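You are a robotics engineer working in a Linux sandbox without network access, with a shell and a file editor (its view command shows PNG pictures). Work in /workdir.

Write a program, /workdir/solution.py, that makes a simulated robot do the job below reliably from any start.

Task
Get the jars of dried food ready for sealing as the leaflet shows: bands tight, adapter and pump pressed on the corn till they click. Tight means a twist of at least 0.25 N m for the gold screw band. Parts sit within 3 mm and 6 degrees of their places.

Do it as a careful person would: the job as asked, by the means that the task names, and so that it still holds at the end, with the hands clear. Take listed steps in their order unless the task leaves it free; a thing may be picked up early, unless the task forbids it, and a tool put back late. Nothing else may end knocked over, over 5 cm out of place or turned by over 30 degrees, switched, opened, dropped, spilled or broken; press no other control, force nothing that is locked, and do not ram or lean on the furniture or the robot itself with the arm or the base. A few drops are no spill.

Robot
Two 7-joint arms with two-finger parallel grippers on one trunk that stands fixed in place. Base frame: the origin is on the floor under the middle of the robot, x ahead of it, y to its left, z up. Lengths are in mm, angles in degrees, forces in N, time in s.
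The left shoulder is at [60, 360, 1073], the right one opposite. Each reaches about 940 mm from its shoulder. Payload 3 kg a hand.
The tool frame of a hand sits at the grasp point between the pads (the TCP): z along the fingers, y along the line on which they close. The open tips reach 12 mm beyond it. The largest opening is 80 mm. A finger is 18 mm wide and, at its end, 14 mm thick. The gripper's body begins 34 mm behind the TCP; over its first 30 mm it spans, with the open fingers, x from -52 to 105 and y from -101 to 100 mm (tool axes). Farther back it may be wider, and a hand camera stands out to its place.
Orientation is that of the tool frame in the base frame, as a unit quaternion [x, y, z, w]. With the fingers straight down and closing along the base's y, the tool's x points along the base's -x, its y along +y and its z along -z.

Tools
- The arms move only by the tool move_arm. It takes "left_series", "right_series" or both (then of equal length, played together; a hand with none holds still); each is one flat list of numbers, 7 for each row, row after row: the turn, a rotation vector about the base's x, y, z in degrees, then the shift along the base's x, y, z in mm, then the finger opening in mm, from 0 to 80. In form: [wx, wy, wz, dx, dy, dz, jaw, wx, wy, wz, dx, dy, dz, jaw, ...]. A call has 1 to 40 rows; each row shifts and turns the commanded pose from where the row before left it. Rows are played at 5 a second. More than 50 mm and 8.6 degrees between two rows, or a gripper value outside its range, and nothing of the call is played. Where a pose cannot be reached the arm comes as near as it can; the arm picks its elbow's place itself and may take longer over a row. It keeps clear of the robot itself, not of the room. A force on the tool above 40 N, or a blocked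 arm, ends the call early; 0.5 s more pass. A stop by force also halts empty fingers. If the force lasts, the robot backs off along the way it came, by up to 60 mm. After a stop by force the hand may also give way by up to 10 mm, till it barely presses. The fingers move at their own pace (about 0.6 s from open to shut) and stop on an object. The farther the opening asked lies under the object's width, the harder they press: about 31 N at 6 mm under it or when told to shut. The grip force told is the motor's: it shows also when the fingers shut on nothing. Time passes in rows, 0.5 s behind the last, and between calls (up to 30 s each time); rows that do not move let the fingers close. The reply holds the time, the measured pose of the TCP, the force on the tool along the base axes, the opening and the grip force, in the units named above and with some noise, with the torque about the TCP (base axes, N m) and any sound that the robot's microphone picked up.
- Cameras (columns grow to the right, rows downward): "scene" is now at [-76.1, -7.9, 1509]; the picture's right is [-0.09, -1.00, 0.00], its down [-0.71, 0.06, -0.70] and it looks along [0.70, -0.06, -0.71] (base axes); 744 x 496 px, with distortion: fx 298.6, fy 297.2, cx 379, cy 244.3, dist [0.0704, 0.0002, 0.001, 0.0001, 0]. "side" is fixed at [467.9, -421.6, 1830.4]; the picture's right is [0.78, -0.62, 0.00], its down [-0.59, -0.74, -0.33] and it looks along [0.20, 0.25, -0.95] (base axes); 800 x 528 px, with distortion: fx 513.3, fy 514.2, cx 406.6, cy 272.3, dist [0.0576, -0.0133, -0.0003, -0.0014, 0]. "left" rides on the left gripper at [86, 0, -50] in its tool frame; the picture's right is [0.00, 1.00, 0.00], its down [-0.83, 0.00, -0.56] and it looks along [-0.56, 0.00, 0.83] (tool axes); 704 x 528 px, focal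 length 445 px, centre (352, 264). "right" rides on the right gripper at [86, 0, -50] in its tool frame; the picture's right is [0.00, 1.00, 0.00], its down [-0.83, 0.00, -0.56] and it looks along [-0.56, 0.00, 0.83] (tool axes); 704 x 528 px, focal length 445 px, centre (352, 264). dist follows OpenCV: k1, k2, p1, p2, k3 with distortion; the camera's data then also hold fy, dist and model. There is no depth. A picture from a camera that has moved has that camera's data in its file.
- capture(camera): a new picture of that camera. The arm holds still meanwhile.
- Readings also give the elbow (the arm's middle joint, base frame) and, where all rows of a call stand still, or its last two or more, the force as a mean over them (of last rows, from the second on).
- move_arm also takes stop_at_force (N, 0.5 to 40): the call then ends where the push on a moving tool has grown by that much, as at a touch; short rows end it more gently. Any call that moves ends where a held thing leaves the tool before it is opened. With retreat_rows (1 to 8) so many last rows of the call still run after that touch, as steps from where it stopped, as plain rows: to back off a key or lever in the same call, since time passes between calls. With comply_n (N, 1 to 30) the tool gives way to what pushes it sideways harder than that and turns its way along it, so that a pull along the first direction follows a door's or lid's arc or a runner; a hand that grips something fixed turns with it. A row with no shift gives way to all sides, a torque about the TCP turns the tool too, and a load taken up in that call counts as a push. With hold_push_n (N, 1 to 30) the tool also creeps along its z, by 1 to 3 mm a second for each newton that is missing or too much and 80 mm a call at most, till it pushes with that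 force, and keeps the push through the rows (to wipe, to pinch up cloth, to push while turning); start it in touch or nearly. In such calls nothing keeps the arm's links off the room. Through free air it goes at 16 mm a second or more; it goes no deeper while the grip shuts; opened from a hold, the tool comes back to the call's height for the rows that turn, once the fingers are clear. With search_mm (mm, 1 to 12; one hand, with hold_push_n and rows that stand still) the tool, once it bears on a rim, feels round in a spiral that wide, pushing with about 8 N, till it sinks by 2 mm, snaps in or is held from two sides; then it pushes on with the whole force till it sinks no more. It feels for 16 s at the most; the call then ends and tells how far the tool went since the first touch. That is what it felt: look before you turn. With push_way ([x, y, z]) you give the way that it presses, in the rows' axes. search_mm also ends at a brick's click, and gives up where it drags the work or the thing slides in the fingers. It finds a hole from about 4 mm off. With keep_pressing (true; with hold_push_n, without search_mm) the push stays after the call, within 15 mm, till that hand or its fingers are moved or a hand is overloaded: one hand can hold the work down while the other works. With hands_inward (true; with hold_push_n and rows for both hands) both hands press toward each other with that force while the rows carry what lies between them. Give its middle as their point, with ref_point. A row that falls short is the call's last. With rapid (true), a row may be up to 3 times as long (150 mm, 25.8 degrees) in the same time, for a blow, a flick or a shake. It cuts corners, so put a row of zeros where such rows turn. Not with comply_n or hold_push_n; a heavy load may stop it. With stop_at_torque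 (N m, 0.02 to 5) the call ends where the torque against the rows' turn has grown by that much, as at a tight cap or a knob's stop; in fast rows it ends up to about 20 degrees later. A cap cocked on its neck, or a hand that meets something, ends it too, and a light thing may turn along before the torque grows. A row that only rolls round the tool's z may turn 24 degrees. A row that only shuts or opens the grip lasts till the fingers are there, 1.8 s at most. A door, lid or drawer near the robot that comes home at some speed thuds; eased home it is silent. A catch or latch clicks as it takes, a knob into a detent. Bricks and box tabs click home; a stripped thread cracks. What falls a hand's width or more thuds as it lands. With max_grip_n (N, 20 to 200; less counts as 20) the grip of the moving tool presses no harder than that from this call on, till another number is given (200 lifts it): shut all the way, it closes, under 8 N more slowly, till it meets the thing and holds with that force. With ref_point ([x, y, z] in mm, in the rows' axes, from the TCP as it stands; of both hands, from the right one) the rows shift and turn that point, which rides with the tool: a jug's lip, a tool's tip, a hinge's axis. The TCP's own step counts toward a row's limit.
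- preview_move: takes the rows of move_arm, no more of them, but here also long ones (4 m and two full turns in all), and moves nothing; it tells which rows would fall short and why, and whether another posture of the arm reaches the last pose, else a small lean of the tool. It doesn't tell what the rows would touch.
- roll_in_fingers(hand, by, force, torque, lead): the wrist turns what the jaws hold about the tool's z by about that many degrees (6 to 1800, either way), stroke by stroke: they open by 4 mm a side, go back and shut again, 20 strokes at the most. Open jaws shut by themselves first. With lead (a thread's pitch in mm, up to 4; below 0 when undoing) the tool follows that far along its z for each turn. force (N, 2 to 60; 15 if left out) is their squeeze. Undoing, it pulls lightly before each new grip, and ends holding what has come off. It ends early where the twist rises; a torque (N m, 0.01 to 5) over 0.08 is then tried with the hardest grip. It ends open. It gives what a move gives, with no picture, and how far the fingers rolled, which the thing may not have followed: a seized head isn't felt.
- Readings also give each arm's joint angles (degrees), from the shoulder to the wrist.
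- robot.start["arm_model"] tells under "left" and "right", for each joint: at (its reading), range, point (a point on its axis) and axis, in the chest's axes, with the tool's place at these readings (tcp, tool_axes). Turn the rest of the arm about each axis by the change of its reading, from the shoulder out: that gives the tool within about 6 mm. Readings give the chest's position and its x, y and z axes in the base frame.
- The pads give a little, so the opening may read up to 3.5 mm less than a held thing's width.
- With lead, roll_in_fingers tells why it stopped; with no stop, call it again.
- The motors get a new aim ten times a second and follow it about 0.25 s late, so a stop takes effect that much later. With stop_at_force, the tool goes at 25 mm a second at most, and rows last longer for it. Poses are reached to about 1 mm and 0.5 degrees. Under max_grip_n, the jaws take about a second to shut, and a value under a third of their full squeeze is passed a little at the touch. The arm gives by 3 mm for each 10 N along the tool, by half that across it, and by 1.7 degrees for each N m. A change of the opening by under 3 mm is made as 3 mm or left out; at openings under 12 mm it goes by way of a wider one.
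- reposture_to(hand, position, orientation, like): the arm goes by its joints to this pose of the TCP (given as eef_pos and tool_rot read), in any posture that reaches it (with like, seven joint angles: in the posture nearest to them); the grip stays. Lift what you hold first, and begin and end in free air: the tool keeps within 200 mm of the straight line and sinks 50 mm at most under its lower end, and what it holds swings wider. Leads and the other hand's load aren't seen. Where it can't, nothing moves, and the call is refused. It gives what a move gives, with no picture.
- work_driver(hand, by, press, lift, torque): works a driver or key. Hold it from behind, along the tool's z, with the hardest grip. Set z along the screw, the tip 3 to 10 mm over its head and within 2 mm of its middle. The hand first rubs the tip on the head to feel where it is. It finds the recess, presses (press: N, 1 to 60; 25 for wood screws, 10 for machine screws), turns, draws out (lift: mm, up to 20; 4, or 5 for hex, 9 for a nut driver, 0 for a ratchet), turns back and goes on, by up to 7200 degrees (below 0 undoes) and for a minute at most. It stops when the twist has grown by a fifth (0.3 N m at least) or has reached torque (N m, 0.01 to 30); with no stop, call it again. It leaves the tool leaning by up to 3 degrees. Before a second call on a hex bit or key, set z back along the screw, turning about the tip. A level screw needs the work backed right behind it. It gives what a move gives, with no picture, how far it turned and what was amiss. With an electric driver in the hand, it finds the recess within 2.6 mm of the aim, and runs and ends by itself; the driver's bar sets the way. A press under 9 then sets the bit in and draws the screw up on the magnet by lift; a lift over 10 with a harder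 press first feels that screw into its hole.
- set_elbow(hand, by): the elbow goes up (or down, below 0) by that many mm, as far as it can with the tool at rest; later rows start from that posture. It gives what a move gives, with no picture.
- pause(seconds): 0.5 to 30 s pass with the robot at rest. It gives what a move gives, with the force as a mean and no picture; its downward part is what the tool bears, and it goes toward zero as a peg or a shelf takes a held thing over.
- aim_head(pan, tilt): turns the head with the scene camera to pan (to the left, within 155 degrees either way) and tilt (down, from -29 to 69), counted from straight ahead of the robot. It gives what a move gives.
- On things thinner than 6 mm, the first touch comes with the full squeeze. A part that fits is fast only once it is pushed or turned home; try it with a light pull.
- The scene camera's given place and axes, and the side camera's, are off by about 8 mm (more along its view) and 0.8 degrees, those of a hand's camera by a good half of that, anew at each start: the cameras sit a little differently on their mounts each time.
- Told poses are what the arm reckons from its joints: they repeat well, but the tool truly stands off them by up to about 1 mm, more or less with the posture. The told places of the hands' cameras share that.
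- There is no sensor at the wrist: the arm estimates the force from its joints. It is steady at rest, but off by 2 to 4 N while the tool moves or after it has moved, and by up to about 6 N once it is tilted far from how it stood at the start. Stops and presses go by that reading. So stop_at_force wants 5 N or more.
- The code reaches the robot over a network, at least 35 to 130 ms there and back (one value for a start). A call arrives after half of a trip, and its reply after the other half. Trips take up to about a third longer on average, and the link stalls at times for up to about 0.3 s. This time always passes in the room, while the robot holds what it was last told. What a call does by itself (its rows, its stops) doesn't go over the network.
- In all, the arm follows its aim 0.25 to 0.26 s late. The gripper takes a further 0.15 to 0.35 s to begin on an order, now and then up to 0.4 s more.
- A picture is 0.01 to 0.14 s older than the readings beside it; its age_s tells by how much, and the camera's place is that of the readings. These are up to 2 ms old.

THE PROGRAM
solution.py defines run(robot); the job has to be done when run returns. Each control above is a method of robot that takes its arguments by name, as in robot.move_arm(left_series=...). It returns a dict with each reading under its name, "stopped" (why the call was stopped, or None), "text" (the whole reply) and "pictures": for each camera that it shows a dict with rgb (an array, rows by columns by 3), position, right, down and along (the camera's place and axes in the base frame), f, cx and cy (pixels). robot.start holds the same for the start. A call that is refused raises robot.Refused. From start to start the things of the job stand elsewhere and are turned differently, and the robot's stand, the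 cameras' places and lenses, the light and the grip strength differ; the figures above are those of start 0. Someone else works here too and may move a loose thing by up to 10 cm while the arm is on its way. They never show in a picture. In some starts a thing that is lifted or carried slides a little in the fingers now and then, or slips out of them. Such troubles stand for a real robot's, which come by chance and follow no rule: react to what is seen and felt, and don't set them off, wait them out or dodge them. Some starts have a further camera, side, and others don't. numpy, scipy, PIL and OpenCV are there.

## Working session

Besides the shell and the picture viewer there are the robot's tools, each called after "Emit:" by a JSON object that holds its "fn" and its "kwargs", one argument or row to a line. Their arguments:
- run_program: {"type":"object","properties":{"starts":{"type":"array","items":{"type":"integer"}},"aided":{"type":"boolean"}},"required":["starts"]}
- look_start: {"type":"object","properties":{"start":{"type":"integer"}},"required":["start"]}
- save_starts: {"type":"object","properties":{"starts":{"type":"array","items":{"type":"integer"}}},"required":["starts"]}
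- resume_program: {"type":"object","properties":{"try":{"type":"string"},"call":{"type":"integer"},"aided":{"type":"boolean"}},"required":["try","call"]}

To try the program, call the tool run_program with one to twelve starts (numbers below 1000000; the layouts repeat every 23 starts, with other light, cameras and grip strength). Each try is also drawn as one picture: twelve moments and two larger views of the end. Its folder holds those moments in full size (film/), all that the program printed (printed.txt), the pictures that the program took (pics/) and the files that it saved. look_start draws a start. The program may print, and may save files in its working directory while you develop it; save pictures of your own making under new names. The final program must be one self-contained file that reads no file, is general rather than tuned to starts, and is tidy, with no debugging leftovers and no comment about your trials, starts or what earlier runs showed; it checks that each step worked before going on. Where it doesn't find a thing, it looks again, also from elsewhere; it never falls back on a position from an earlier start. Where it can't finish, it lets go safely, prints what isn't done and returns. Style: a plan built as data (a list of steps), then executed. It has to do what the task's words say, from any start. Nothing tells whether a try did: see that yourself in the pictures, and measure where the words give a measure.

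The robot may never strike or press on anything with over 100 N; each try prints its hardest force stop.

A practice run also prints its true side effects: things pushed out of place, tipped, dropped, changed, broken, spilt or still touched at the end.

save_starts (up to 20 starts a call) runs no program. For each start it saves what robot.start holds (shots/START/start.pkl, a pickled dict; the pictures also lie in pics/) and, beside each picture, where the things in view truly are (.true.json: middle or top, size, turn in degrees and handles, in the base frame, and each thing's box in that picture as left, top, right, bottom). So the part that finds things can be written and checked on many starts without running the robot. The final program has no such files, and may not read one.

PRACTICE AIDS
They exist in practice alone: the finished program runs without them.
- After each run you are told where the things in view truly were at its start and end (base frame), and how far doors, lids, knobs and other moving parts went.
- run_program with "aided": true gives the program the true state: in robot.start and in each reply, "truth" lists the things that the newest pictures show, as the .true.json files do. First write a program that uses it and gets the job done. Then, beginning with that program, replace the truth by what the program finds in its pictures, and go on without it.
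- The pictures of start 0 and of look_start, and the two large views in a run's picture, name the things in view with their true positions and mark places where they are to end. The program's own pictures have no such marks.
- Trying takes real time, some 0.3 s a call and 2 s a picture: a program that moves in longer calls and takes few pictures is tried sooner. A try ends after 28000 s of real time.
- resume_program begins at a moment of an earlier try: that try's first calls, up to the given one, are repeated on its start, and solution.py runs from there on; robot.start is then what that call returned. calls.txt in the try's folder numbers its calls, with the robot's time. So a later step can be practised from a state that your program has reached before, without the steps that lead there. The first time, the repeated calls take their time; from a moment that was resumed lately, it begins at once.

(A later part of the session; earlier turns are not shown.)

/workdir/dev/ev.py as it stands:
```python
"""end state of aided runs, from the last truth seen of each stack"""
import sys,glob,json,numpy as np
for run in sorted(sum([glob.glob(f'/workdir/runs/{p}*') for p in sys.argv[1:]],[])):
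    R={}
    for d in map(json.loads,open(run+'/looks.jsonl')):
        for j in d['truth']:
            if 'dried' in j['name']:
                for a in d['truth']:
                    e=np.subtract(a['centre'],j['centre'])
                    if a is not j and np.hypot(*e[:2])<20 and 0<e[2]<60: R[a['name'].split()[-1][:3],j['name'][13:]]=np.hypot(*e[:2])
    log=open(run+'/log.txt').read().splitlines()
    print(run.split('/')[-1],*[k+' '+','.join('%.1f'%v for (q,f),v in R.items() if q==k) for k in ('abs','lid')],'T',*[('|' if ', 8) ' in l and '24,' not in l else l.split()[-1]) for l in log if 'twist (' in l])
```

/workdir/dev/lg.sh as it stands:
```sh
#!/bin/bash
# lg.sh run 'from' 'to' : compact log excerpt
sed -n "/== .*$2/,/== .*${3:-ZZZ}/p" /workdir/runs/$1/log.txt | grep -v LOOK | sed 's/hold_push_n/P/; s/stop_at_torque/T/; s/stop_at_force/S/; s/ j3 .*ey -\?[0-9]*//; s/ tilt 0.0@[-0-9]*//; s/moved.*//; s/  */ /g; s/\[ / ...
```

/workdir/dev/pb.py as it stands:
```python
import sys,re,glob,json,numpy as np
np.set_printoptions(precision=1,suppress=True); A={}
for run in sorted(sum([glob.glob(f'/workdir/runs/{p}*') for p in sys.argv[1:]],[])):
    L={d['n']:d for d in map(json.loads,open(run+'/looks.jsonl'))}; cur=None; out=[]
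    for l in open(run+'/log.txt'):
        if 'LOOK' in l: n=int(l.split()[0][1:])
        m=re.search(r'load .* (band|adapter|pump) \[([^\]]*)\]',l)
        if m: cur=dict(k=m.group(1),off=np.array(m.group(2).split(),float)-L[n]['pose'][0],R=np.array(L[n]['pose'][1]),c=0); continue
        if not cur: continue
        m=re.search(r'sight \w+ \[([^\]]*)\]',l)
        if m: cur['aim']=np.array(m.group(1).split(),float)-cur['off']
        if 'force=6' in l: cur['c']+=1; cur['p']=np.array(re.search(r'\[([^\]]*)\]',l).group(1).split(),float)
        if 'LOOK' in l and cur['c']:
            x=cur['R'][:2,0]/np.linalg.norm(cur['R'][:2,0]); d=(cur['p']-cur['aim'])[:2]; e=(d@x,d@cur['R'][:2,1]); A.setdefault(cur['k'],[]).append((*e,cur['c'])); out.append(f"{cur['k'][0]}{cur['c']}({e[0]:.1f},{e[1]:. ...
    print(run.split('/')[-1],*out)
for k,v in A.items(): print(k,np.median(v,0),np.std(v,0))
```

```bash
cd /workdir/dev; python ev.py 041; python pb.py 041 | head -6
```

```text
041_start11 abs 1.0,0.0,1.0,1.4 lid 0.0,1.4,0.0,0.0 T | 0.50 | 0.40 | 0.42
041_start12 abs 0.0,1.0,0.0,0.0 lid 1.0,0.0,0.0,1.0 T | 0.44 | 0.39 | 0.45
041_start13 abs 0.0,2.0,0.0,1.0 lid 0.0,0.0,0.0,1.4 T | 0.43 | 0.45 | 0.54
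041_start14 abs 1.0,1.4,1.4,0.0 lid 0.0,1.0,0.0,0.0 T | 0.29 0.41 | 0.43 | 0.56
041_start15 abs 0.0,1.0,1.0,1.0 lid 1.0,0.0,0.0,1.0 T | 0.56 | 0.52 | 0.57
041_start16 abs 1.0,0.0,1.0,0.0 lid 1.4,0.0,0.0,0.0 T | 0.51 | 0.73 | 0.51
041_start11 b1(-0.5,-0.5) b1(-0.6,0.2) b1(0.2,0.4) a1(-0.3,-0.3) p1(0.3,-0.6)Traceback (most recent call last):
  File "/workdir/dev/pb.py", line 14, in <module>
    x=cur['R'][:2,0]/np.linalg.norm(cur['R'][:2,0]); d=(cur['p']-cur['aim'])[:2]; e=(d@x,d@cur['R'][:2,1]); A.setdefault(cur['k'],[]).append((*e,cur['c'])); out.append(f"{cur['k'][0]}{cur['c']}({e[0]:.1f},{e[1]:.1f})"); cur=None
                                                                 ~~~^^^^^^^
KeyError: 'aim'
```

```bash
cd /workdir/dev; wc -l p*.py; ./lg.sh 041_start12 'pump' | head -60
```

```text
  648 p1.py
  299 p2.py
  213 p3.py
  513 p4.py
   16 pb.py
   33 pl.py
 1722 total
== press the pump into the adapter (call 473)
 grasp inf None
 grasp 98 ('left', ([635.1, 187.2, 764.6]), 'lean 35 roll 90')
 grasp inf None
 grasp 98 ('right', ([633.8, -319.8, 764.6]), 'lean 45 roll -76')
 grasp inf None
 #474 858s r move17 [529.5 -506.2 1039.7] F [0 1 0] Tz 0.03 w 52.1 
 #475 865s l move26 [918.8 300.9 801.1] F [1 -2 -2] Tz 0.08 w 0.0 
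 #476 866s l move3 S=5 [918.5 301.2 789.4] F [1 0 -2] Tz 0.09 w 0.0 
 #477 869s l move13 S=20 [884.4 302.3 789.8] F [4 -1 3] Tz -0.18 w 0.0 
 #478 871s l move6 [874.6 302.8 804.9] F [0 0 0] Tz -0.19 w 0.0 
 #479 872s l move2 [874.7 302.6 805. ] F [0 0 0] Tz -0.19 w 79.8 
 #480 874s l move4 [847.5 303.8 862.8] F [1 -1 -2] Tz -0.04 w 79.8 
 #481 882s l move40 [725.7 140.8 1038.9] F [2 1 -2] Tz -0.22 w 79.8 
 #482 883s l move2 [720.2 137.1 1039.9] F [2 2 -2] Tz -0.10 w 79.8 
 #484 887s l move17 [643.2 242.7 1040.1] F [2 -2 -2] Tz -0.27 w 79.8 
 #486 891s l move17 [754.3 309.9 1040. ] F [0 -2 -1] Tz -0.08 w 79.8 
 #488 893s l move7 [611.5 233.9 1033.3] F [1 -2 -1] Tz -0.11 w 79.8 
 survey left False stan1.2 pump1.1[870.4 311.2 760.2]@-90
 grasp inf None
 grasp 99 ('left', ([635.1, 187.2, 764.6]), 'lean 35 roll 90')
 grasp 38 ('left', ([870.4, 311.2, 760.2]), 'lean 10 roll -40')
 grasp 98 ('right', ([633.8, -319.8, 764.6]), 'lean 45 roll -76')
 grasp 224 ('left', ([870.4, 311.2, 760.2]), 'lean 31 roll 134')
 #490 912s l move12 [858.2 281.8 826.3] F [3 -2 -2] Tz -0.04 w 49.8 
 sight pump [868.6 313.6 761.6] tilt 89.6@-91 e1.18 c0.96 
 #492 916s l move15 S=8 [867.2 284.3 765.2] F [1 0 -1] Tz -0.05 w 49.8 
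 #493 918s l move2 max_grip_n=200 [867.6 284.6 767. ] F [0 -1 2] Tz 0.04 w 38.9 
 #494 919s l move2 max_grip_n=200 [867.6 284.6 767. ] F [0 -1 2] Tz 0.03 w 38.9 
 #495 925s l move27 [662.1 203. 780.5] F [0 0 -3] Tz 0.03 w 38.9 
 #496 926s l move4 S=6 [661. 202.3 770.2] F [1 -2 -3] Tz -0.01 w 38.9 row 4 (left): TOUCH as was asked; the commande
 #497 927s l move2 [660.9 202.3 770.1] F [1 -1 -3] Tz 0.00 w 50.1 
 #498 929s l move4 [661.2 202.2 834.4] F [2 0 -4] Tz -0.24 w 50.1 
 grasp 99 ('left', ([635.1, 187.2, 764.6]), 'lean 35 roll 90')
 #499 934s l move11 [695. 221.8 820.2] F [-1 2 -3] Tz 0.02 w 50.1 
 sight pump [639.8 187.1 764.6] tilt 90.0@30 e0.99 c0.78 
 #501 937s l move15 S=8 [666.9 202.6 767.8] F [1 -1 -4] Tz -0.05 w 50.1 
 #502 939s l move2 max_grip_n=200 [666.8 202.6 767.6] F [1 -1 -3] Tz -0.19 w 38.9 
 #503 940s l move2 max_grip_n=200 [666.8 202.6 767.6] F [1 -1 -3] Tz -0.16 w 38.9 
 #504 946s l move30 [645.4 -6.1 984.2] F [-1 2 -4] Tz 0.15 w 38.9 
 load [2.2 0.1 2.3] pitch -53.5 pump [645.7 -7.6 951. ] tilt 1.7@92 e0.70 c0.64 
 sight NONE adapter [644.7 -9.2 864.7] None
 !! TROUBLE the adapter is not where it should be
 #506 950s l move15 [530.3 375. 1040.3] F [0 -2 -3] Tz -0.12 w 38.9 
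 #507 954s r move19 [710.4 -74.1 1051.6] F [0 0 0] Tz -0.09 w 52.1 
 holder [704. -68. 759.] 272 0.28
 sight band [760.9 -8.1 851.5] e1.00 c0.24 err [-0.1 -1.1 -0.5] 
 sight adapter [644.5 -9.6 864.7] e0.96 c0.99 
 sight band [762.5 -121.7 851.5] e0.86 c0.47 err [-0.5 -0.7 -0.5] 
 sight band [647.5 -124.7 851.5] e0.94 c0.44 err [-0.5 -0.7 -0.5] 
 holder_under [703.8 -66. 759. ] -88.9 4
 #509 963s r move34 [738.5 -269.1 1038.5] F [0 0 0] Tz 0.15 w 52.1 
 #511 966s r move16 [642.2 -356.2 1040.5] F [0 1 0] Tz 0.22 w 52.1 
 #513 970s r move17 [738.4 -443.1 1039.9] F [1 0 1] Tz -0.06 w 52.1 
 #515 973s r move7 [609.5 -364.5 1033.6] F [2 1 1] Tz -0.07 w 52.1 
 survey right False abso1.2
 #517 980s r move14 [529. -506.2 1040.2] F [0 1 0] Tz 0.02 w 52.1 
 #518 984s l move15 [646.1 -9. 985.6] F [0 2 -6] Tz 0.06 w 38.9 
 load [2.5 0.2 2. ] pitch -53.0 pump [646.4 -9.2 952.4] tilt 0.4@123 e0.60 c0.64 
 sight NONE adapter [645.4 -9.8 864.7] None
```

```bash
cd /workdir/dev; cat p3.py
```

```text
# ---------------------------------------------------------------------------------------------
# What is on the table, and how to take it
# ---------------------------------------------------------------------------------------------

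@dataclass(frozen=True)
class Hold:
    """How a part is held and brought to its seat."""
    grips: tuple        # where on its axis the pads bear, and how far beyond the TCP: best first
    width: float        # what the jaws read on it
    opening: float      # of the jaws round it
    entry: float        # how far over its place it may first touch
    peek: tuple         # how far beside and over its place the camera sees past it to the seat
    pitches: tuple = (0, -10, 10, -20, 20, -30, -40)
    squeeze: float = FULL_SQUEEZE


HOLDS = {
    **dict.fromkeys(FOODS, Hold(((92, 5),), 65.2, OPEN, 19, (20, 115))),
    "absorber": Hold(((12, 8), (12, 9.5)), 34.2, 46, 30, (0, 85)),
    "lid": Hold(((1.5, 7),), 66.2, OPEN, 8, (10, 65), squeeze=20),
    "band": Hold(((9, 5), (11, 6), (13, 7)), 71.7, OPEN, 16, (20, 75)),
    "adapter": Hold(((44, 4),), 33.2, 52, 20, (35, 85)),
    "pump": Hold((*product((80, 88, 60, 30), (3, 8)), (70, 9.5)), 39.3, 50, 10, (0, 22),
                 (45, 35, 55, 25, 75, -75, 90, -90, 105, -105, 120, -120)),
}
AWKWARD = 250.0         # from this cost on, a grasp is worth avoiding
HOVER = 65.0            # how far short of a grasp the hand stops to look


class Scene:
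    """What is known of the table. A stack is a ring of the holder and all that stands in it."""

    def __init__(self):
        self.holder = None
        self.trays = []
        self.loose = []
        self.stacks = {food: [Thing(food + " ring", (TABLE + BOARD) * UP)] for food in FOODS}

    def set_holder(self, holder):
        self.holder = holder
        for food in FOODS:
            self.set_stack(food, ring_of(holder, food).foot)

    def set_stack(self, food, middle):
        self.stacks[food] = [thing.over(middle) for thing in self.stacks[food]]

    def place(self, kind, food):
        """A part where it is to end."""
        return Thing(kind, self.stacks[food][0].at(LEVELS[kind]))

    def seat(self, food):
        """The part on which the next one is centred."""
        return [thing for thing in self.stacks[food] if thing.kind != "absorber"][-1]

    def placed(self):
        return sum(self.stacks.values(), [])

    def ceiling(self):
        """A height at which nothing is in the way."""
        if not self.trays:
            return TABLE + 135
        return max(thing.skin()[:, 2].max() for thing in self.loose + self.placed()) + 15

    def floor(self, points):
        """These points, set down on the table, a tray or the holder's board."""
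        points = np.array(points, float)
        points[..., 2] = TABLE
        for slab, level in [(tray, TRAY) for tray in self.trays] + [(self.holder, BOARD)]:
            points[..., 2] = np.where(slab.distance(points) < 0, TABLE + level, points[..., 2])
        return points

    def obstacles(self, thing):
        """Points on all that stands round a thing."""
        others = [other for other in self.loose + self.placed() if not other.overlaps(thing)]
        return np.concatenate([other.skin() for other in others + self.trays + [self.holder]]
                              + [tray.skin(7) for tray in self.trays])


@dataclass(frozen=True, eq=False)
class Grasp:
    """A way to take a thing or to set it down."""
    cost: float
    arm: Arm = None
    thing: Thing = None
    pose: Pose = None


NO_GRASP = Grasp(np.inf)


def cheapest(grasps):
    return min(grasps, key=lambda grasp: grasp.cost, default=NO_GRASP)


def load_for(kind, pitch, height, depth):
    """A part in the tool's frame, as it is meant to sit between the jaws."""
    axis = UP @ attitude(0, pitch)
    return Thing(kind, depth * UP - height * axis, axis)


def pose_for(load, thing, rotation):
    """The tool's pose, near to the given orientation, that makes the load lie as the thing does."""
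    rotation = turn(swing(rotation @ load.axis, thing.axis)) @ rotation
    return Pose(thing.foot - rotation @ load.foot, rotation)


def peeking(pose, kind):
    """From where the camera sees a seat, given the tool's pose with the part on that seat."""
    beside, over = HOLDS[kind].peek
    return pose.shifted(over * UP - beside * at_height(pose.rotation[:, 0], 0))


class Site:
    """A thing, or the place for one, with what stands round it."""

    def __init__(self, scene, thing):
        self.thing = thing
        self.floor = scene.floor(thing.middle)[2]
        self.is_seat = scene.holder.distance(thing.middle) < 0
        self.leftward = thing.middle[1] - scene.holder.middle[1]
        points = scene.obstacles(thing)
        self.points = points[np.linalg.norm(points[:, :2] - thing.middle[:2], axis=1) < 230]

    def approach(self, arm, load):
        """Of all the tool's poses round the thing's axis, the one with most room and reach."""
        thing, opening = self.thing, HOLDS[self.thing.kind].opening
        hand = corners(hand_boxes(opening)).reshape(-1, 3)
        first = pose_for(load, thing, attitude(0))
        crossing = (max(0, -self.leftward * arm.side) / 90) ** 4
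        grasps = []
        for spin in range(0, 360, 10):
            pose = first.turned(spin * thing.axis, thing.foot)
            if lean_of(pose) > 60 or pose.to_base(hand)[:, 2].min() < self.floor + 1.2:
                continue
            before = peeking(pose, thing.kind) if self.is_seat else pose
            spare = min(arm.slack(pose), arm.slack(before.raised_to(TABLE + 220)))
            room = clearance(pose, opening, self.points) if spare > 0 else 0
            if room > 1.2 and clearance(pose.backed(HOVER), opening, self.points) > 5:
                cost = (lean_of(pose) + 150 / room + 0.5 * max(0, 20 - spare)
                        + 0.03 * abs(arm.wrist(pose)[1]) + crossing)
                grasps.append(Grasp(cost, arm, thing, pose))
        return cheapest(grasps)


def plan_grasp(scene, arms, things, place):
    """The best way to take one of these things so that it can be set down at a place."""
    hold, target = HOLDS[place.kind], Site(scene, place)
    sources = [Site(scene, thing) for thing in things]
    grasps = []
    for (rank, grip), pitch, arm in product(enumerate(hold.grips), hold.pitches, arms):
        load = load_for(place.kind, pitch, *grip)
        if clearance(Pose(np.zeros(3), np.eye(3)), OPEN, load.skin()) < 2:
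            continue
        extra = 8 * rank + target.approach(arm, load).cost
        if extra < cheapest(grasps).cost:
            take = cheapest(site.approach(arm, load) for site in sources)
            grasps.append(replace(take, cost=take.cost + extra))
    return cheapest(grasps)


def free_spots(scene, thing):
    """Ways to lay a thing down on the trays, with room round it and near to the holder."""
    points = scene.obstacles(thing)[::3, :2]
    lying = thing.kind == "pump"
    height = thing.shape.radius if lying else thing.shape.height / 2
    spots = []
    for tray in scene.trays:
        cells = np.array([tray.point(x, y) for x, y in product(range(-120, 121, 10), repeat=2)])
        room = np.linalg.norm(cells[:, None, :2] - points, axis=-1).min(1)
        far = np.linalg.norm(cells[:, :2] - [500, scene.holder.middle[1]], axis=1)
        best = (np.minimum(room, 90) - 0.1 * far).argmax()
        middle = at_height(cells[best], TABLE + TRAY + height)
        if room[best] > (thing.shape.height / 2 if lying else thing.shape.radius) + 8:
            spots += [Thing(thing.kind, middle - axis * thing.shape.height / 2, axis)
                      for axis in (heading(np.arange(0, 360, 30)) if lying else [UP])]
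    return spots


def plan_relay(scene, arms, thing, food):
    """A grasp of a thing, and a free spot for it from which it is easy to take to its seat."""
    plans = [(NO_GRASP, None)]
    for arm in arms:
        spot = plan_grasp(scene, [arm], free_spots(scene, thing), scene.place(thing.kind, food))
        if spot.arm:
            plans.append((plan_grasp(scene, arms, [thing], spot.thing), spot.thing))
    return min(plans, key=lambda plan: plan[0].cost)


def strain(arm, holder, lean):
    """By how much an arm with its fingers at this lean is too short for the farthest ring."""
    top = max((ring_of(holder, food).at(190) for food in FOODS),
              key=lambda point: apart(point, arm.shoulder))
    return max(0, 10 - arm.slack(arm.posed(top, lean * unit(np.cross(top - arm.shoulder, UP)), 0)))


def plan_pull(scene, left, right):
    """The least shift of the holder between the trays that brings its rings within easy reach."""
    points = np.concatenate([thing.skin() for thing in scene.trays + scene.loose])
    front = max(tray.skin()[:, 0].min() for tray in scene.trays)
    gap = min(scene.holder.distance(points).min() - 1, 4)
    options = []
    for direction in range(156, 205, 2):
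        for length in range(0, 250, 5):
            shift = length * heading(direction)
            holder = replace(scene.holder, middle=scene.holder.middle + shift)
            room = holder.distance(points).min()
            if length and (room < gap or holder.middle[0] < front + 65):
                break
            cost = 4 * strain(right, holder, 0) + strain(left, holder, 20) + 0.2 * length
            options.append((cost - 0.3 * min(room, 12) * (length > 0), shift))
    return min(options, key=lambda option: option[0])[1]
```

```bash
cd /workdir/dev; cat p4.py
```

```text
# ---------------------------------------------------------------------------------------------
# The job
# ---------------------------------------------------------------------------------------------

TWIST = 0.35            # N m: what counts as tight, with room for the error of the reading
MOST_TWIST = 0.75       # N m: where a turn ends, to spare the thread


class Job:
    """The robot at the table: one method for each kind of step."""

    def __init__(self, robot):
        self.left, self.right = self.arms = Arm(robot, "left"), Arm(robot, "right")
        self.scene = Scene()

    # -- getting about

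    def park(self, arm):
        middle = self.scene.holder.middle[1] if self.scene.holder else -70
        home = arm.upright(np.array([530, middle + 440 * arm.side, TABLE + 300]))
        if np.linalg.norm(arm.pose.position - home.position) > 30:
            arm.travel(home, self.scene.ceiling())
        if abs(arm.joints[2]) > 30 and not arm.load:
            arm.raise_elbow()

    def go(self, arm, goal):
        """Takes an arm to a pose, with the other one out of its way."""
        self.park(self.left if arm is self.right else self.right)
        if abs(arm.joints[2]) > 45 and not arm.load:
            self.park(arm)
        arm.travel(goal, self.scene.ceiling())

    def look_at(self, arm, target, distance):
        self.go(arm, arm.viewpoint(target, distance))
        return arm.look()

    # -- getting to know the table

    def find_holder(self):
        for x, y in ((720, -60), (650, -220), (650, 120), (850, -60)):
            holder, match = find_holder(self.look_at(self.right, np.array([x, y, TABLE]), 400))
            if match > 0.45:
                self.scene.set_holder(holder)
                return
        raise Trouble("the holder is not to be seen")

    def calibrate(self, name):
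        """Finds out how a hand's camera sits, by rolling the hand over a ring."""
        arm = getattr(self, name)
        rings = [ring_of(self.scene.holder, food).at(18.5) for food in FOODS]
        ring = min(rings, key=lambda top: apart(top, arm.shoulder))
        stations = [(ring, 110, roll) for roll in (-120, 0, 120)]
        stations += [(np.mean(rings, axis=0), 200, roll) for roll in (120, 0, -120)]
        views = []
        for station in stations:
            self.go(arm, arm.pointing(*station))
            views.append(arm.look())
        arm.cast = colour_cast([view.picture for view in views])
        mount, holder, count, error = calibrate(views, self.scene.holder)
        if count < 8 or error > 0.8:
            raise Trouble("the rings do not fit together")
        arm.mount = mount
        self.scene.set_holder(holder)

    def survey(self, arm, thorough):
        """Looks over an arm's half of the table for its tray and the loose parts."""
        scene = self.scene
        middle = scene.holder.middle[1]

        def spot(x, y):
            return np.array([x, middle + arm.side * y, TABLE])

        ahead = bearing(spot(730, 290) - arm.shoulder)
        poses = [watching(spot(730, 290), 400, attitude(ahead + yaw * arm.side, -10))
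                 for yaw in (95, 0, -95)]
        spots = [(610, 290)] + thorough * [(600, 100), (820, 100), (820, 360), (600, 400)]
        views = []
        for pose in poses + [arm.viewpoint(spot(x, y), 380) for x, y in spots]:
            self.go(arm, pose)
            views.append(arm.look())
        for view in views:
            view.hide(*(thing.skin() for thing in scene.placed()))

        def half(step, z):
            across = middle + 320 * arm.side + np.arange(-340, 340, step)
            return grid(np.arange(400, 1060, step), across, z)

        def on_this_side(thing):
            return (thing.middle[1] - middle) * arm.side > 0

        if not any(map(on_this_side, scene.trays)):
            tray, match = find_tray(views, half(2, TABLE + TRAY_RIM))
            if match < 0.45:
                raise Trouble(f"the {arm.name} tray is not to be seen")
            scene.trays.append(tray)
        found = find_parts(views, (*HOLDS, "stand"), scene.floor(half(5, 0).reshape(-1, 3)))
        scene.loose = [thing for thing in scene.loose if not on_this_side(thing)]
        scene.loose += [thing for thing in found
                        if on_this_side(thing) and not any(map(thing.overlaps, scene.placed()))]

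    def locate_holder(self, arm):
        """Measures the holder's pose anew."""
        scene = self.scene
        middle = scene.holder.middle
        for x, y in ((0, 0), (-70, 60), (40, -60)):
            view = self.look_at(arm, middle + [x, y * arm.side, 0], 380)
            guess = find_holder(view)[0]
            seats = {food: sight(view, scene.seat(food).over(ring_of(guess, food).foot))
                     for food in FOODS}
            seats = {food: seat for food, seat in seats.items() if seat}
            if len(seats) > 2:
                scene.set_holder(holder_under(seats))
                return
        raise Trouble("the holder is not to be seen")

    def take_stock(self):
        """Looks for the loose parts with the hands that are free; harder if some are missing."""
        for thorough in (False, True):
            for arm in self.arms:
                if not arm.load:
                    self.survey(arm, thorough)
            known = self.scene.loose + self.scene.placed() + [a.load for a in self.arms if a.load]
            missing = PARTS - Counter(thing.kind for thing in known)
            if not missing:
                return
        print("Not to be seen: " + ", ".join(missing.elements()))

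    def recover(self):
        """After a trouble: lets go of what is not to be carried, and finds everything anew."""
        for arm in self.arms:
            if not arm.load and arm.jaw == 0:
                arm.set_jaws(min(arm.width + 15, OPEN))
        if len(self.scene.trays) == 2:
            self.locate_holder(self.left if self.right.load else self.right)
            self.take_stock()

    def draw_holder_near(self):
        """Pinches the walls of the two nearest rings together and slides the holder, if need be."""
        arm, scene = self.right, self.scene
        shift = plan_pull(scene, *self.arms)
        if np.linalg.norm(shift) < 12:
            return

        def pinch(first, second):
            return arm.across((first.at(16) + second.at(16)) / 2, second.foot - first.foot)

        rings = sorted((ring_of(scene.holder, food) for food in FOODS), key=lambda r: r.foot[0])[:2]
        arm.jaw = 64
        self.go(arm, pinch(*rings).backed(1.5 * HOVER))
        view = arm.look()
        rings = [sight(view, ring) for ring in rings]
        if not all(rings):
            raise Trouble("the holder is no longer where it was")
        arm.grip(pinch(*rings), 41.5)
        arm.move(arm.aim.shifted(shift), stride=10)
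        arm.release(64)
        self.locate_holder(arm)

    # -- fetching

    def take(self, grasp):
        if not grasp.arm:
            raise Trouble("there is no way to take the part")
        arm, kind = grasp.arm, grasp.thing.kind
        arm.jaw = HOLDS[kind].opening
        self.go(arm, grasp.pose.backed(HOVER))
        thing = sight(arm.look(), grasp.thing)
        if not thing:
            raise Trouble(f"the {kind} is no longer where it was")
        load = grasp.pose.holding(grasp.thing)
        pose = pose_for(load, thing, grasp.pose.rotation)
        arm.grip(pose, HOLDS[kind].width, HOLDS[kind].squeeze)
        arm.load = load
        self.scene.loose = [other for other in self.scene.loose if other is not grasp.thing]

    def choose(self, kind, food):
        """A grasp of a part for a stack. If need be, things are first moved to make it possible."""
        scene = self.scene
        for limit in 2 * [AWKWARD] + 5 * [np.inf]:
            things = [thing for thing in scene.loose if thing.kind == kind]
            if not things:
                raise Trouble(f"no {kind} is to be seen")
            grasp = plan_grasp(scene, self.arms, things, scene.place(kind, food))
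            if grasp.cost < limit:
                return grasp
            if not self.relay(things[0], food) and not grasp.arm and not self.roll_near(things[0]):
                break
        raise Trouble(f"the {kind} is out of reach")

    def roll_near(self, pump):
        """Rolls a pump that lies too far off a little nearer, under the edge of the fingertips."""
        arm = min(self.arms, key=lambda arm: apart(arm.shoulder, pump.foot))
        if pump.kind != "pump" or pump.axis[2] > 0.3 or arm.slack(arm.upright(pump.middle)) > 0:
            return False
        way, radius = unit(np.cross(pump.axis, UP)), pump.shape.radius
        way *= np.sign(way @ (arm.shoulder - pump.foot))
        track = [pump.at(58) + radius * ((angle + np.sin(angle)) * way + np.cos(angle) * UP)
                 for angle in np.linspace(-0.4, 0.5, 13)]
        stroke = max(([Pose(point - rotation @ FINGER_EDGE, rotation) for point in track]
                      for rotation in (attitude(bearing(way), -lean) for lean in range(20, 50, 5))),
                     key=lambda poses: min(map(arm.slack, poses[4:])))
        stroke = [pose for pose in stroke if arm.slack(pose) > -4]
        if not stroke:
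            return False
        arm.jaw = 0
        self.go(arm, stroke[0].shifted(8 * UP))
        arm.feel(5, stroke[0].shifted(-4 * UP))
        offset = arm.aim.position - stroke[0].position - UP
        arm.play([pose.shifted(offset) for pose in stroke], stop_at_force=20)
        arm.move(arm.aim.backed(20), stride=4)
        arm.release(OPEN)
        self.survey(arm, False)
        return True

    def relay(self, thing, food):
        """Moves a part that lies awkwardly to a free spot, or else a part that is in its way."""
        for part in sorted(self.scene.loose, key=lambda part: apart(part.middle, thing.middle)):
            if part.kind in HOLDS and apart(part.middle, thing.middle) < 150:
                grasp, spot = plan_relay(self.scene, self.arms, part, food)
                if grasp.arm:
                    self.take(grasp)
                    self.set_aside(grasp.arm, [spot])
                    return True
        return False

    def fetch(self, kind, food):
        """Gets a part into a hand that can set it on a stack. Returns that hand's plan."""
        if not any(arm.load for arm in self.arms):
            self.take(self.choose(kind, food))
        site = Site(self.scene, self.scene.place(kind, food))
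        plan = cheapest(site.approach(arm, arm.load) for arm in self.arms
                        if arm.load and arm.load.kind == kind)
        if not plan.arm:
            self.stand_back()
            raise Trouble(f"the {kind} could not be seated as it was held")
        return plan

    def set_aside(self, arm, spots):
        plan = cheapest(Site(self.scene, spot).approach(arm, arm.load) for spot in spots)
        if not plan.arm:
            raise Trouble(f"there is no room to set the {arm.load.kind} down")
        self.go(arm, plan.pose.shifted(15 * UP))
        arm.feel(6, plan.pose.shifted(-2 * UP))
        arm.release(HOLDS[plan.thing.kind].opening)
        self.scene.loose.append(plan.thing)

    def bring(self, kind, food):
        """Brings a part to just over its seat. Returns the arm and the tool's pose at the end."""
        hold = HOLDS[kind]
        plan = self.fetch(kind, food)
        arm = plan.arm
        self.go(arm, peeking(plan.pose, kind))
        view = arm.look()
        arm.find_load(view)
        self.find_seat(view, food)
        pose = pose_for(arm.load, self.scene.place(kind, food), plan.pose.rotation)
        arm.move(pose.shifted(hold.peek[1] * UP), pose.shifted((hold.entry + 6) * UP), stride=25)
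        return arm, pose

    def leave(self, arm, food, opening):
        self.scene.stacks[food].append(self.scene.place(arm.load.kind, food))
        arm.release(opening)

    # -- looking at a stack

    def handier_arm(self, food):
        """The right arm, unless the left one is at the stack and can work on it upright."""
        top = self.scene.place("lid", food).at(HOVER + 25)
        at_ease = self.left.slack(self.left.upright(top)) > 10
        return self.left if at_ease and apart(self.left.pose.position, top) < 60 else self.right

    def look_down(self, arm, food):
        top = self.scene.seat(food).top
        if np.linalg.norm(arm.pose.to_tool(top) - HOVER * UP) > 35 or arm.jaw < 30:
            arm.jaw = OPEN
            self.go(arm, arm.pointing(top, HOVER + 10, 0))
        return arm.look()

    def find_seat(self, view, food):
        """Measures where a stack stands. Returns its top part as the picture shows it."""
        seat = sight(view, self.scene.seat(food))
        if not seat:
            raise Trouble(f"the {self.scene.seat(food).kind} is not where it should be")
        self.scene.set_stack(food, seat.middle)
        return seat

    def is_on(self, kind, food):
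        """Whether an earlier attempt has left this part on the stack."""
        stack = self.scene.stacks[food]
        if stack[-1].kind == kind and not sight(self.look_down(self.right, food), stack[-1], 13):
            stack.pop()
        return stack[-1].kind == kind

    # -- the leaflet's steps

    def lower(self, kind, food):
        arm, pose = self.bring(kind, food)
        arm.probe(pose.shifted(-3 * UP), 3 + 0.75 * HOLDS[kind].entry, 1.5)
        self.leave(arm, food, OPEN)
        return arm, pose

    def stand_jar(self, food):
        arm = self.right if self.is_on(food, food) else self.lower(food, food)[0]
        self.find_seat(self.look_down(arm, food), food)

    def lay_absorber(self, food):
        """The fingers do not fit into a jar beside an absorber. So they let go of it at the rim,
        and then draw it to the middle under their tips."""
        if not self.is_on("absorber", food):
            arm, pose = self.bring("absorber", food)
            tips = pose.to_base(corners(finger_boxes(arm.width)))[..., 2].min()
            arm.feel(7, pose.shifted((self.scene.seat(food).at(99)[2] - tips) * UP))
            self.leave(arm, food, arm.width + 4.5)
        arm = self.handier_arm(food)
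        for tolerance in (0.9, 0.9, 1.1, 1.4, 1.8, 2.2):
            view = self.look_down(arm, food)
            jar = self.find_seat(view, food)
            absorber = sight(view, self.scene.place("absorber", food), 13)
            if not absorber:
                raise Trouble("the absorber is not to be seen in the jar")
            way = at_height(jar.foot - absorber.foot, 0)
            if np.linalg.norm(way) < tolerance:
                return
            touch = arm.upright(absorber.at(28) + 0.3 * way)
            arm.set_jaws(0)
            arm.move(touch.backed(20))
            arm.feel(5, touch.backed(-3))
            if arm.pose.position[2] < touch.position[2] + 5:
                goal = arm.aim.shifted(way + 0.5 * unit(way))
                arm.push(4, [arm.aim] * 2 + arm.path(arm.aim, goal, 1.5))
            arm.move(arm.aim.backed(40))
        raise Trouble("the absorber does not stay in the middle")

    def lay_lid(self, food):
        """A lid that clings to a pad is stripped off on the jar's rim. One that lies off the
        middle is squeezed into line with the jar's neck, till that no longer moves it."""
        arm, hold = self.right, HOLDS["lid"]
        if not self.is_on("lid", food):
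            arm, pose = self.lower("lid", food)
            if not sight(arm.look(), self.scene.seat(food)):
                arm.set_jaws(hold.width + 7)
                arm.feel(20, pose.shifted(-12 * UP))
                arm.release(OPEN)
        place = self.scene.seat(food)
        middles = [place.foot]
        for _ in range(4):
            lid = sight(self.look_down(arm, food), place)
            if not lid:
                raise Trouble("the lid is not to be seen on the jar")
            if any(apart(lid.foot, middle) < 1.8 for middle in middles):
                return
            arm = self.handier_arm(food)
            squeeze = arm.across(place.at(8), lid.foot - place.foot)
            self.go(arm, squeeze.backed(20))
            arm.grip(squeeze, hold.width, hold.squeeze)
            arm.release(OPEN)
            middles.append(lid.foot)
        raise Trouble("the lid does not stay in the middle")

    def set_band(self, food):
        """A band is let go as soon as it is over the lid, so that it drops on the thread without
        jolting the jar. One that has tipped in the fingers has caught on the lid."""
        arm, pose = self.bring("band", food)
        place = self.scene.place("band", food)
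        for _ in range(4):
            arm.probe(pose.shifted(10 * UP), 2, 0.8)
            arm.find_load(arm.look())
            band = arm.pose.carrying(arm.load)
            if band.tilt < 3:
                self.leave(arm, food, OPEN)
                return
            place = place.over(place.foot - 0.8 * unit(at_height(band.axis, 0)))
            pose = pose_for(arm.load, place, pose.rotation)
            arm.move(arm.aim.shifted(15 * UP), pose.shifted(20 * UP), stride=10)
        raise Trouble("the band catches on the lid")

    def find_band(self, food):
        """The band on a jar, whether it is home, on the thread, on the lid or cocked."""
        view, place = self.look_down(self.right, food), self.scene.place("band", food)
        poses = [(THREAD * step, UP) for step in range(4)]
        poses += [(11, turn(tilt * way) @ UP) for tilt, way in product((12, 24), spokes(UP, 8))]
        bands = [sight(view, Thing("band", place.middle + rise * UP - 8.5 * axis, axis), 7)
                 for rise, axis in poses]
        return max(filter(None, bands), default=None,
                   key=lambda band: band.edges - 0.1 * (band.tilt > 1))

    def run_band_down(self, food):
        """Gets a band on its thread, and turns it lightly till it is home."""
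        scene, turned = self.scene, False
        if scene.seat(food).kind == "band" and not self.find_band(food):
            scene.stacks[food].pop()
        for _ in range(6):
            if scene.seat(food).kind != "band":
                self.set_band(food)
            band, place = self.find_band(food), scene.place("band", food)
            if not band:
                raise Trouble("the band is not to be seen on the jar")
            rise = band.middle[2] - place.middle[2]
            if band.tilt > 6 or rise > 2.5 * THREAD:
                self.take(plan_grasp(scene, [self.right], [band], place))
                scene.stacks[food].pop()
            elif rise > THREAD / 2 or not turned:
                self.twist(place.over(band.middle, rise), 270, 8)
                turned = True
            else:
                scene.set_stack(food, band.middle)
                return
        raise Trouble("the band does not take the thread")

    def screw_band(self, food):
        """For the last of the way the jar is pressed down and braced against its ring, or it
        would turn along too soon."""
        self.run_band_down(food)
        arm, band = self.right, self.scene.seat(food)
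        if not any(self.twist(band, 30, 24, brace) > TWIST for brace in (8, 9, 10, 12, 14)):
            raise Trouble("the band does not get tight")
        top = arm.upright(band.at(29))
        arm.set_jaws(56)
        arm.move(top.backed(2 * THREAD))
        arm.feel(8, top.backed(-3))
        proud = arm.pose.position[2] - top.position[2]
        arm.move(top.backed(HOVER))
        if proud > THREAD / 2:
            self.twist(band, -100, 24, 8)
            raise Trouble("the band jammed before it was home")

    def twist(self, band, angle, force, brace=0):
        """Presses a band down and turns it clockwise. Returns the twist that it took in the end."""
        arm = self.right
        start = arm.upright(band.at(13), angle / 2)
        arm.jaw = OPEN
        arm.move(start.backed(HOVER))
        arm.grip(start, HOLDS["band"].width)
        idle = arm.torque[2]
        strokes = [start] * 7 + [start.turned(-share * angle * UP, start.position)
                                 for share in np.linspace(0, 1, 6 + abs(angle) // 10)]
        inward = unit(at_height(self.scene.holder.middle - band.foot, 0))
        twist = arm.push(force, strokes, brace * inward, stop_at_torque=MOST_TWIST)
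        arm.set_jaws(OPEN)
        idle = (idle + arm.torque[2]) / 2
        arm.move(arm.aim.backed(HOVER), stride=20)
        return twist - idle

    def press_on(self, kind, food):
        if self.is_on(kind, food):
            return
        arm, pose = self.bring(kind, food)
        arm.heard = ""
        arm.probe(pose.shifted((HOLDS[kind].entry - 7) * UP), 3, 1.8)
        for force in (20, 25, 30, 30):
            if "snap" not in arm.heard:
                arm.push(force)
        if "snap" not in arm.heard:
            raise Trouble(f"the {kind} did not click")
        self.leave(arm, food, HOLDS[kind].opening)
        self.find_seat(arm.look(), food)

    def stand_back(self):
        """Sets down what a hand still holds, and takes both hands clear."""
        for arm in self.arms:
            if arm.load:
                self.set_aside(arm, free_spots(self.scene, arm.pose.carrying(arm.load)))
            self.park(arm)


@dataclass(frozen=True)
class Step:
    title: str
    action: object
    arguments: tuple = ()


ATTEMPTS = 8
PLAN = [
    Step("find the holder", Job.find_holder),
    Step("calibrate the right camera", Job.calibrate, ("right",)),
    Step("calibrate the left camera", Job.calibrate, ("left",)),
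    Step("look over the trays", Job.take_stock),
    Step("bring the holder within reach", Job.draw_holder_near),
    *[Step(f"stand the {food} in the holder", Job.stand_jar, (food,)) for food in FOODS],
    *[Step(f"lay an absorber on the {food}", Job.lay_absorber, (food,)) for food in FOODS],
    *[Step(f"lay a lid on the {food}", Job.lay_lid, (food,)) for food in FOODS],
    *[Step(f"screw a band on the {food}", Job.screw_band, (food,))
      for food in FOODS if food != "corn"],
    Step("press the adapter on the corn", Job.press_on, ("adapter", "corn")),
    Step("press the pump into the adapter", Job.press_on, ("pump", "corn")),
    Step("take the hands clear", Job.stand_back),
]


def attempt(job, step, refused):
    """Carries out a step, several times if need be. Tells whether it worked."""
    for number in range(ATTEMPTS):
        try:
            if number:
                job.recover()
            step.action(job, *step.arguments)
            return True
        except (Trouble, refused) as trouble:
            print(f"{step.title}: {trouble}")
    return False


def run(robot):
    job = Job(robot)
    for number, step in enumerate(PLAN):
        if not attempt(job, step, robot.Refused):
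            attempt(job, PLAN[-1], robot.Refused)
            print("Not done: " + "; ".join(undone.title for undone in PLAN[number:-1] or [step]))
            return
    print("The jars are ready for sealing.")
```

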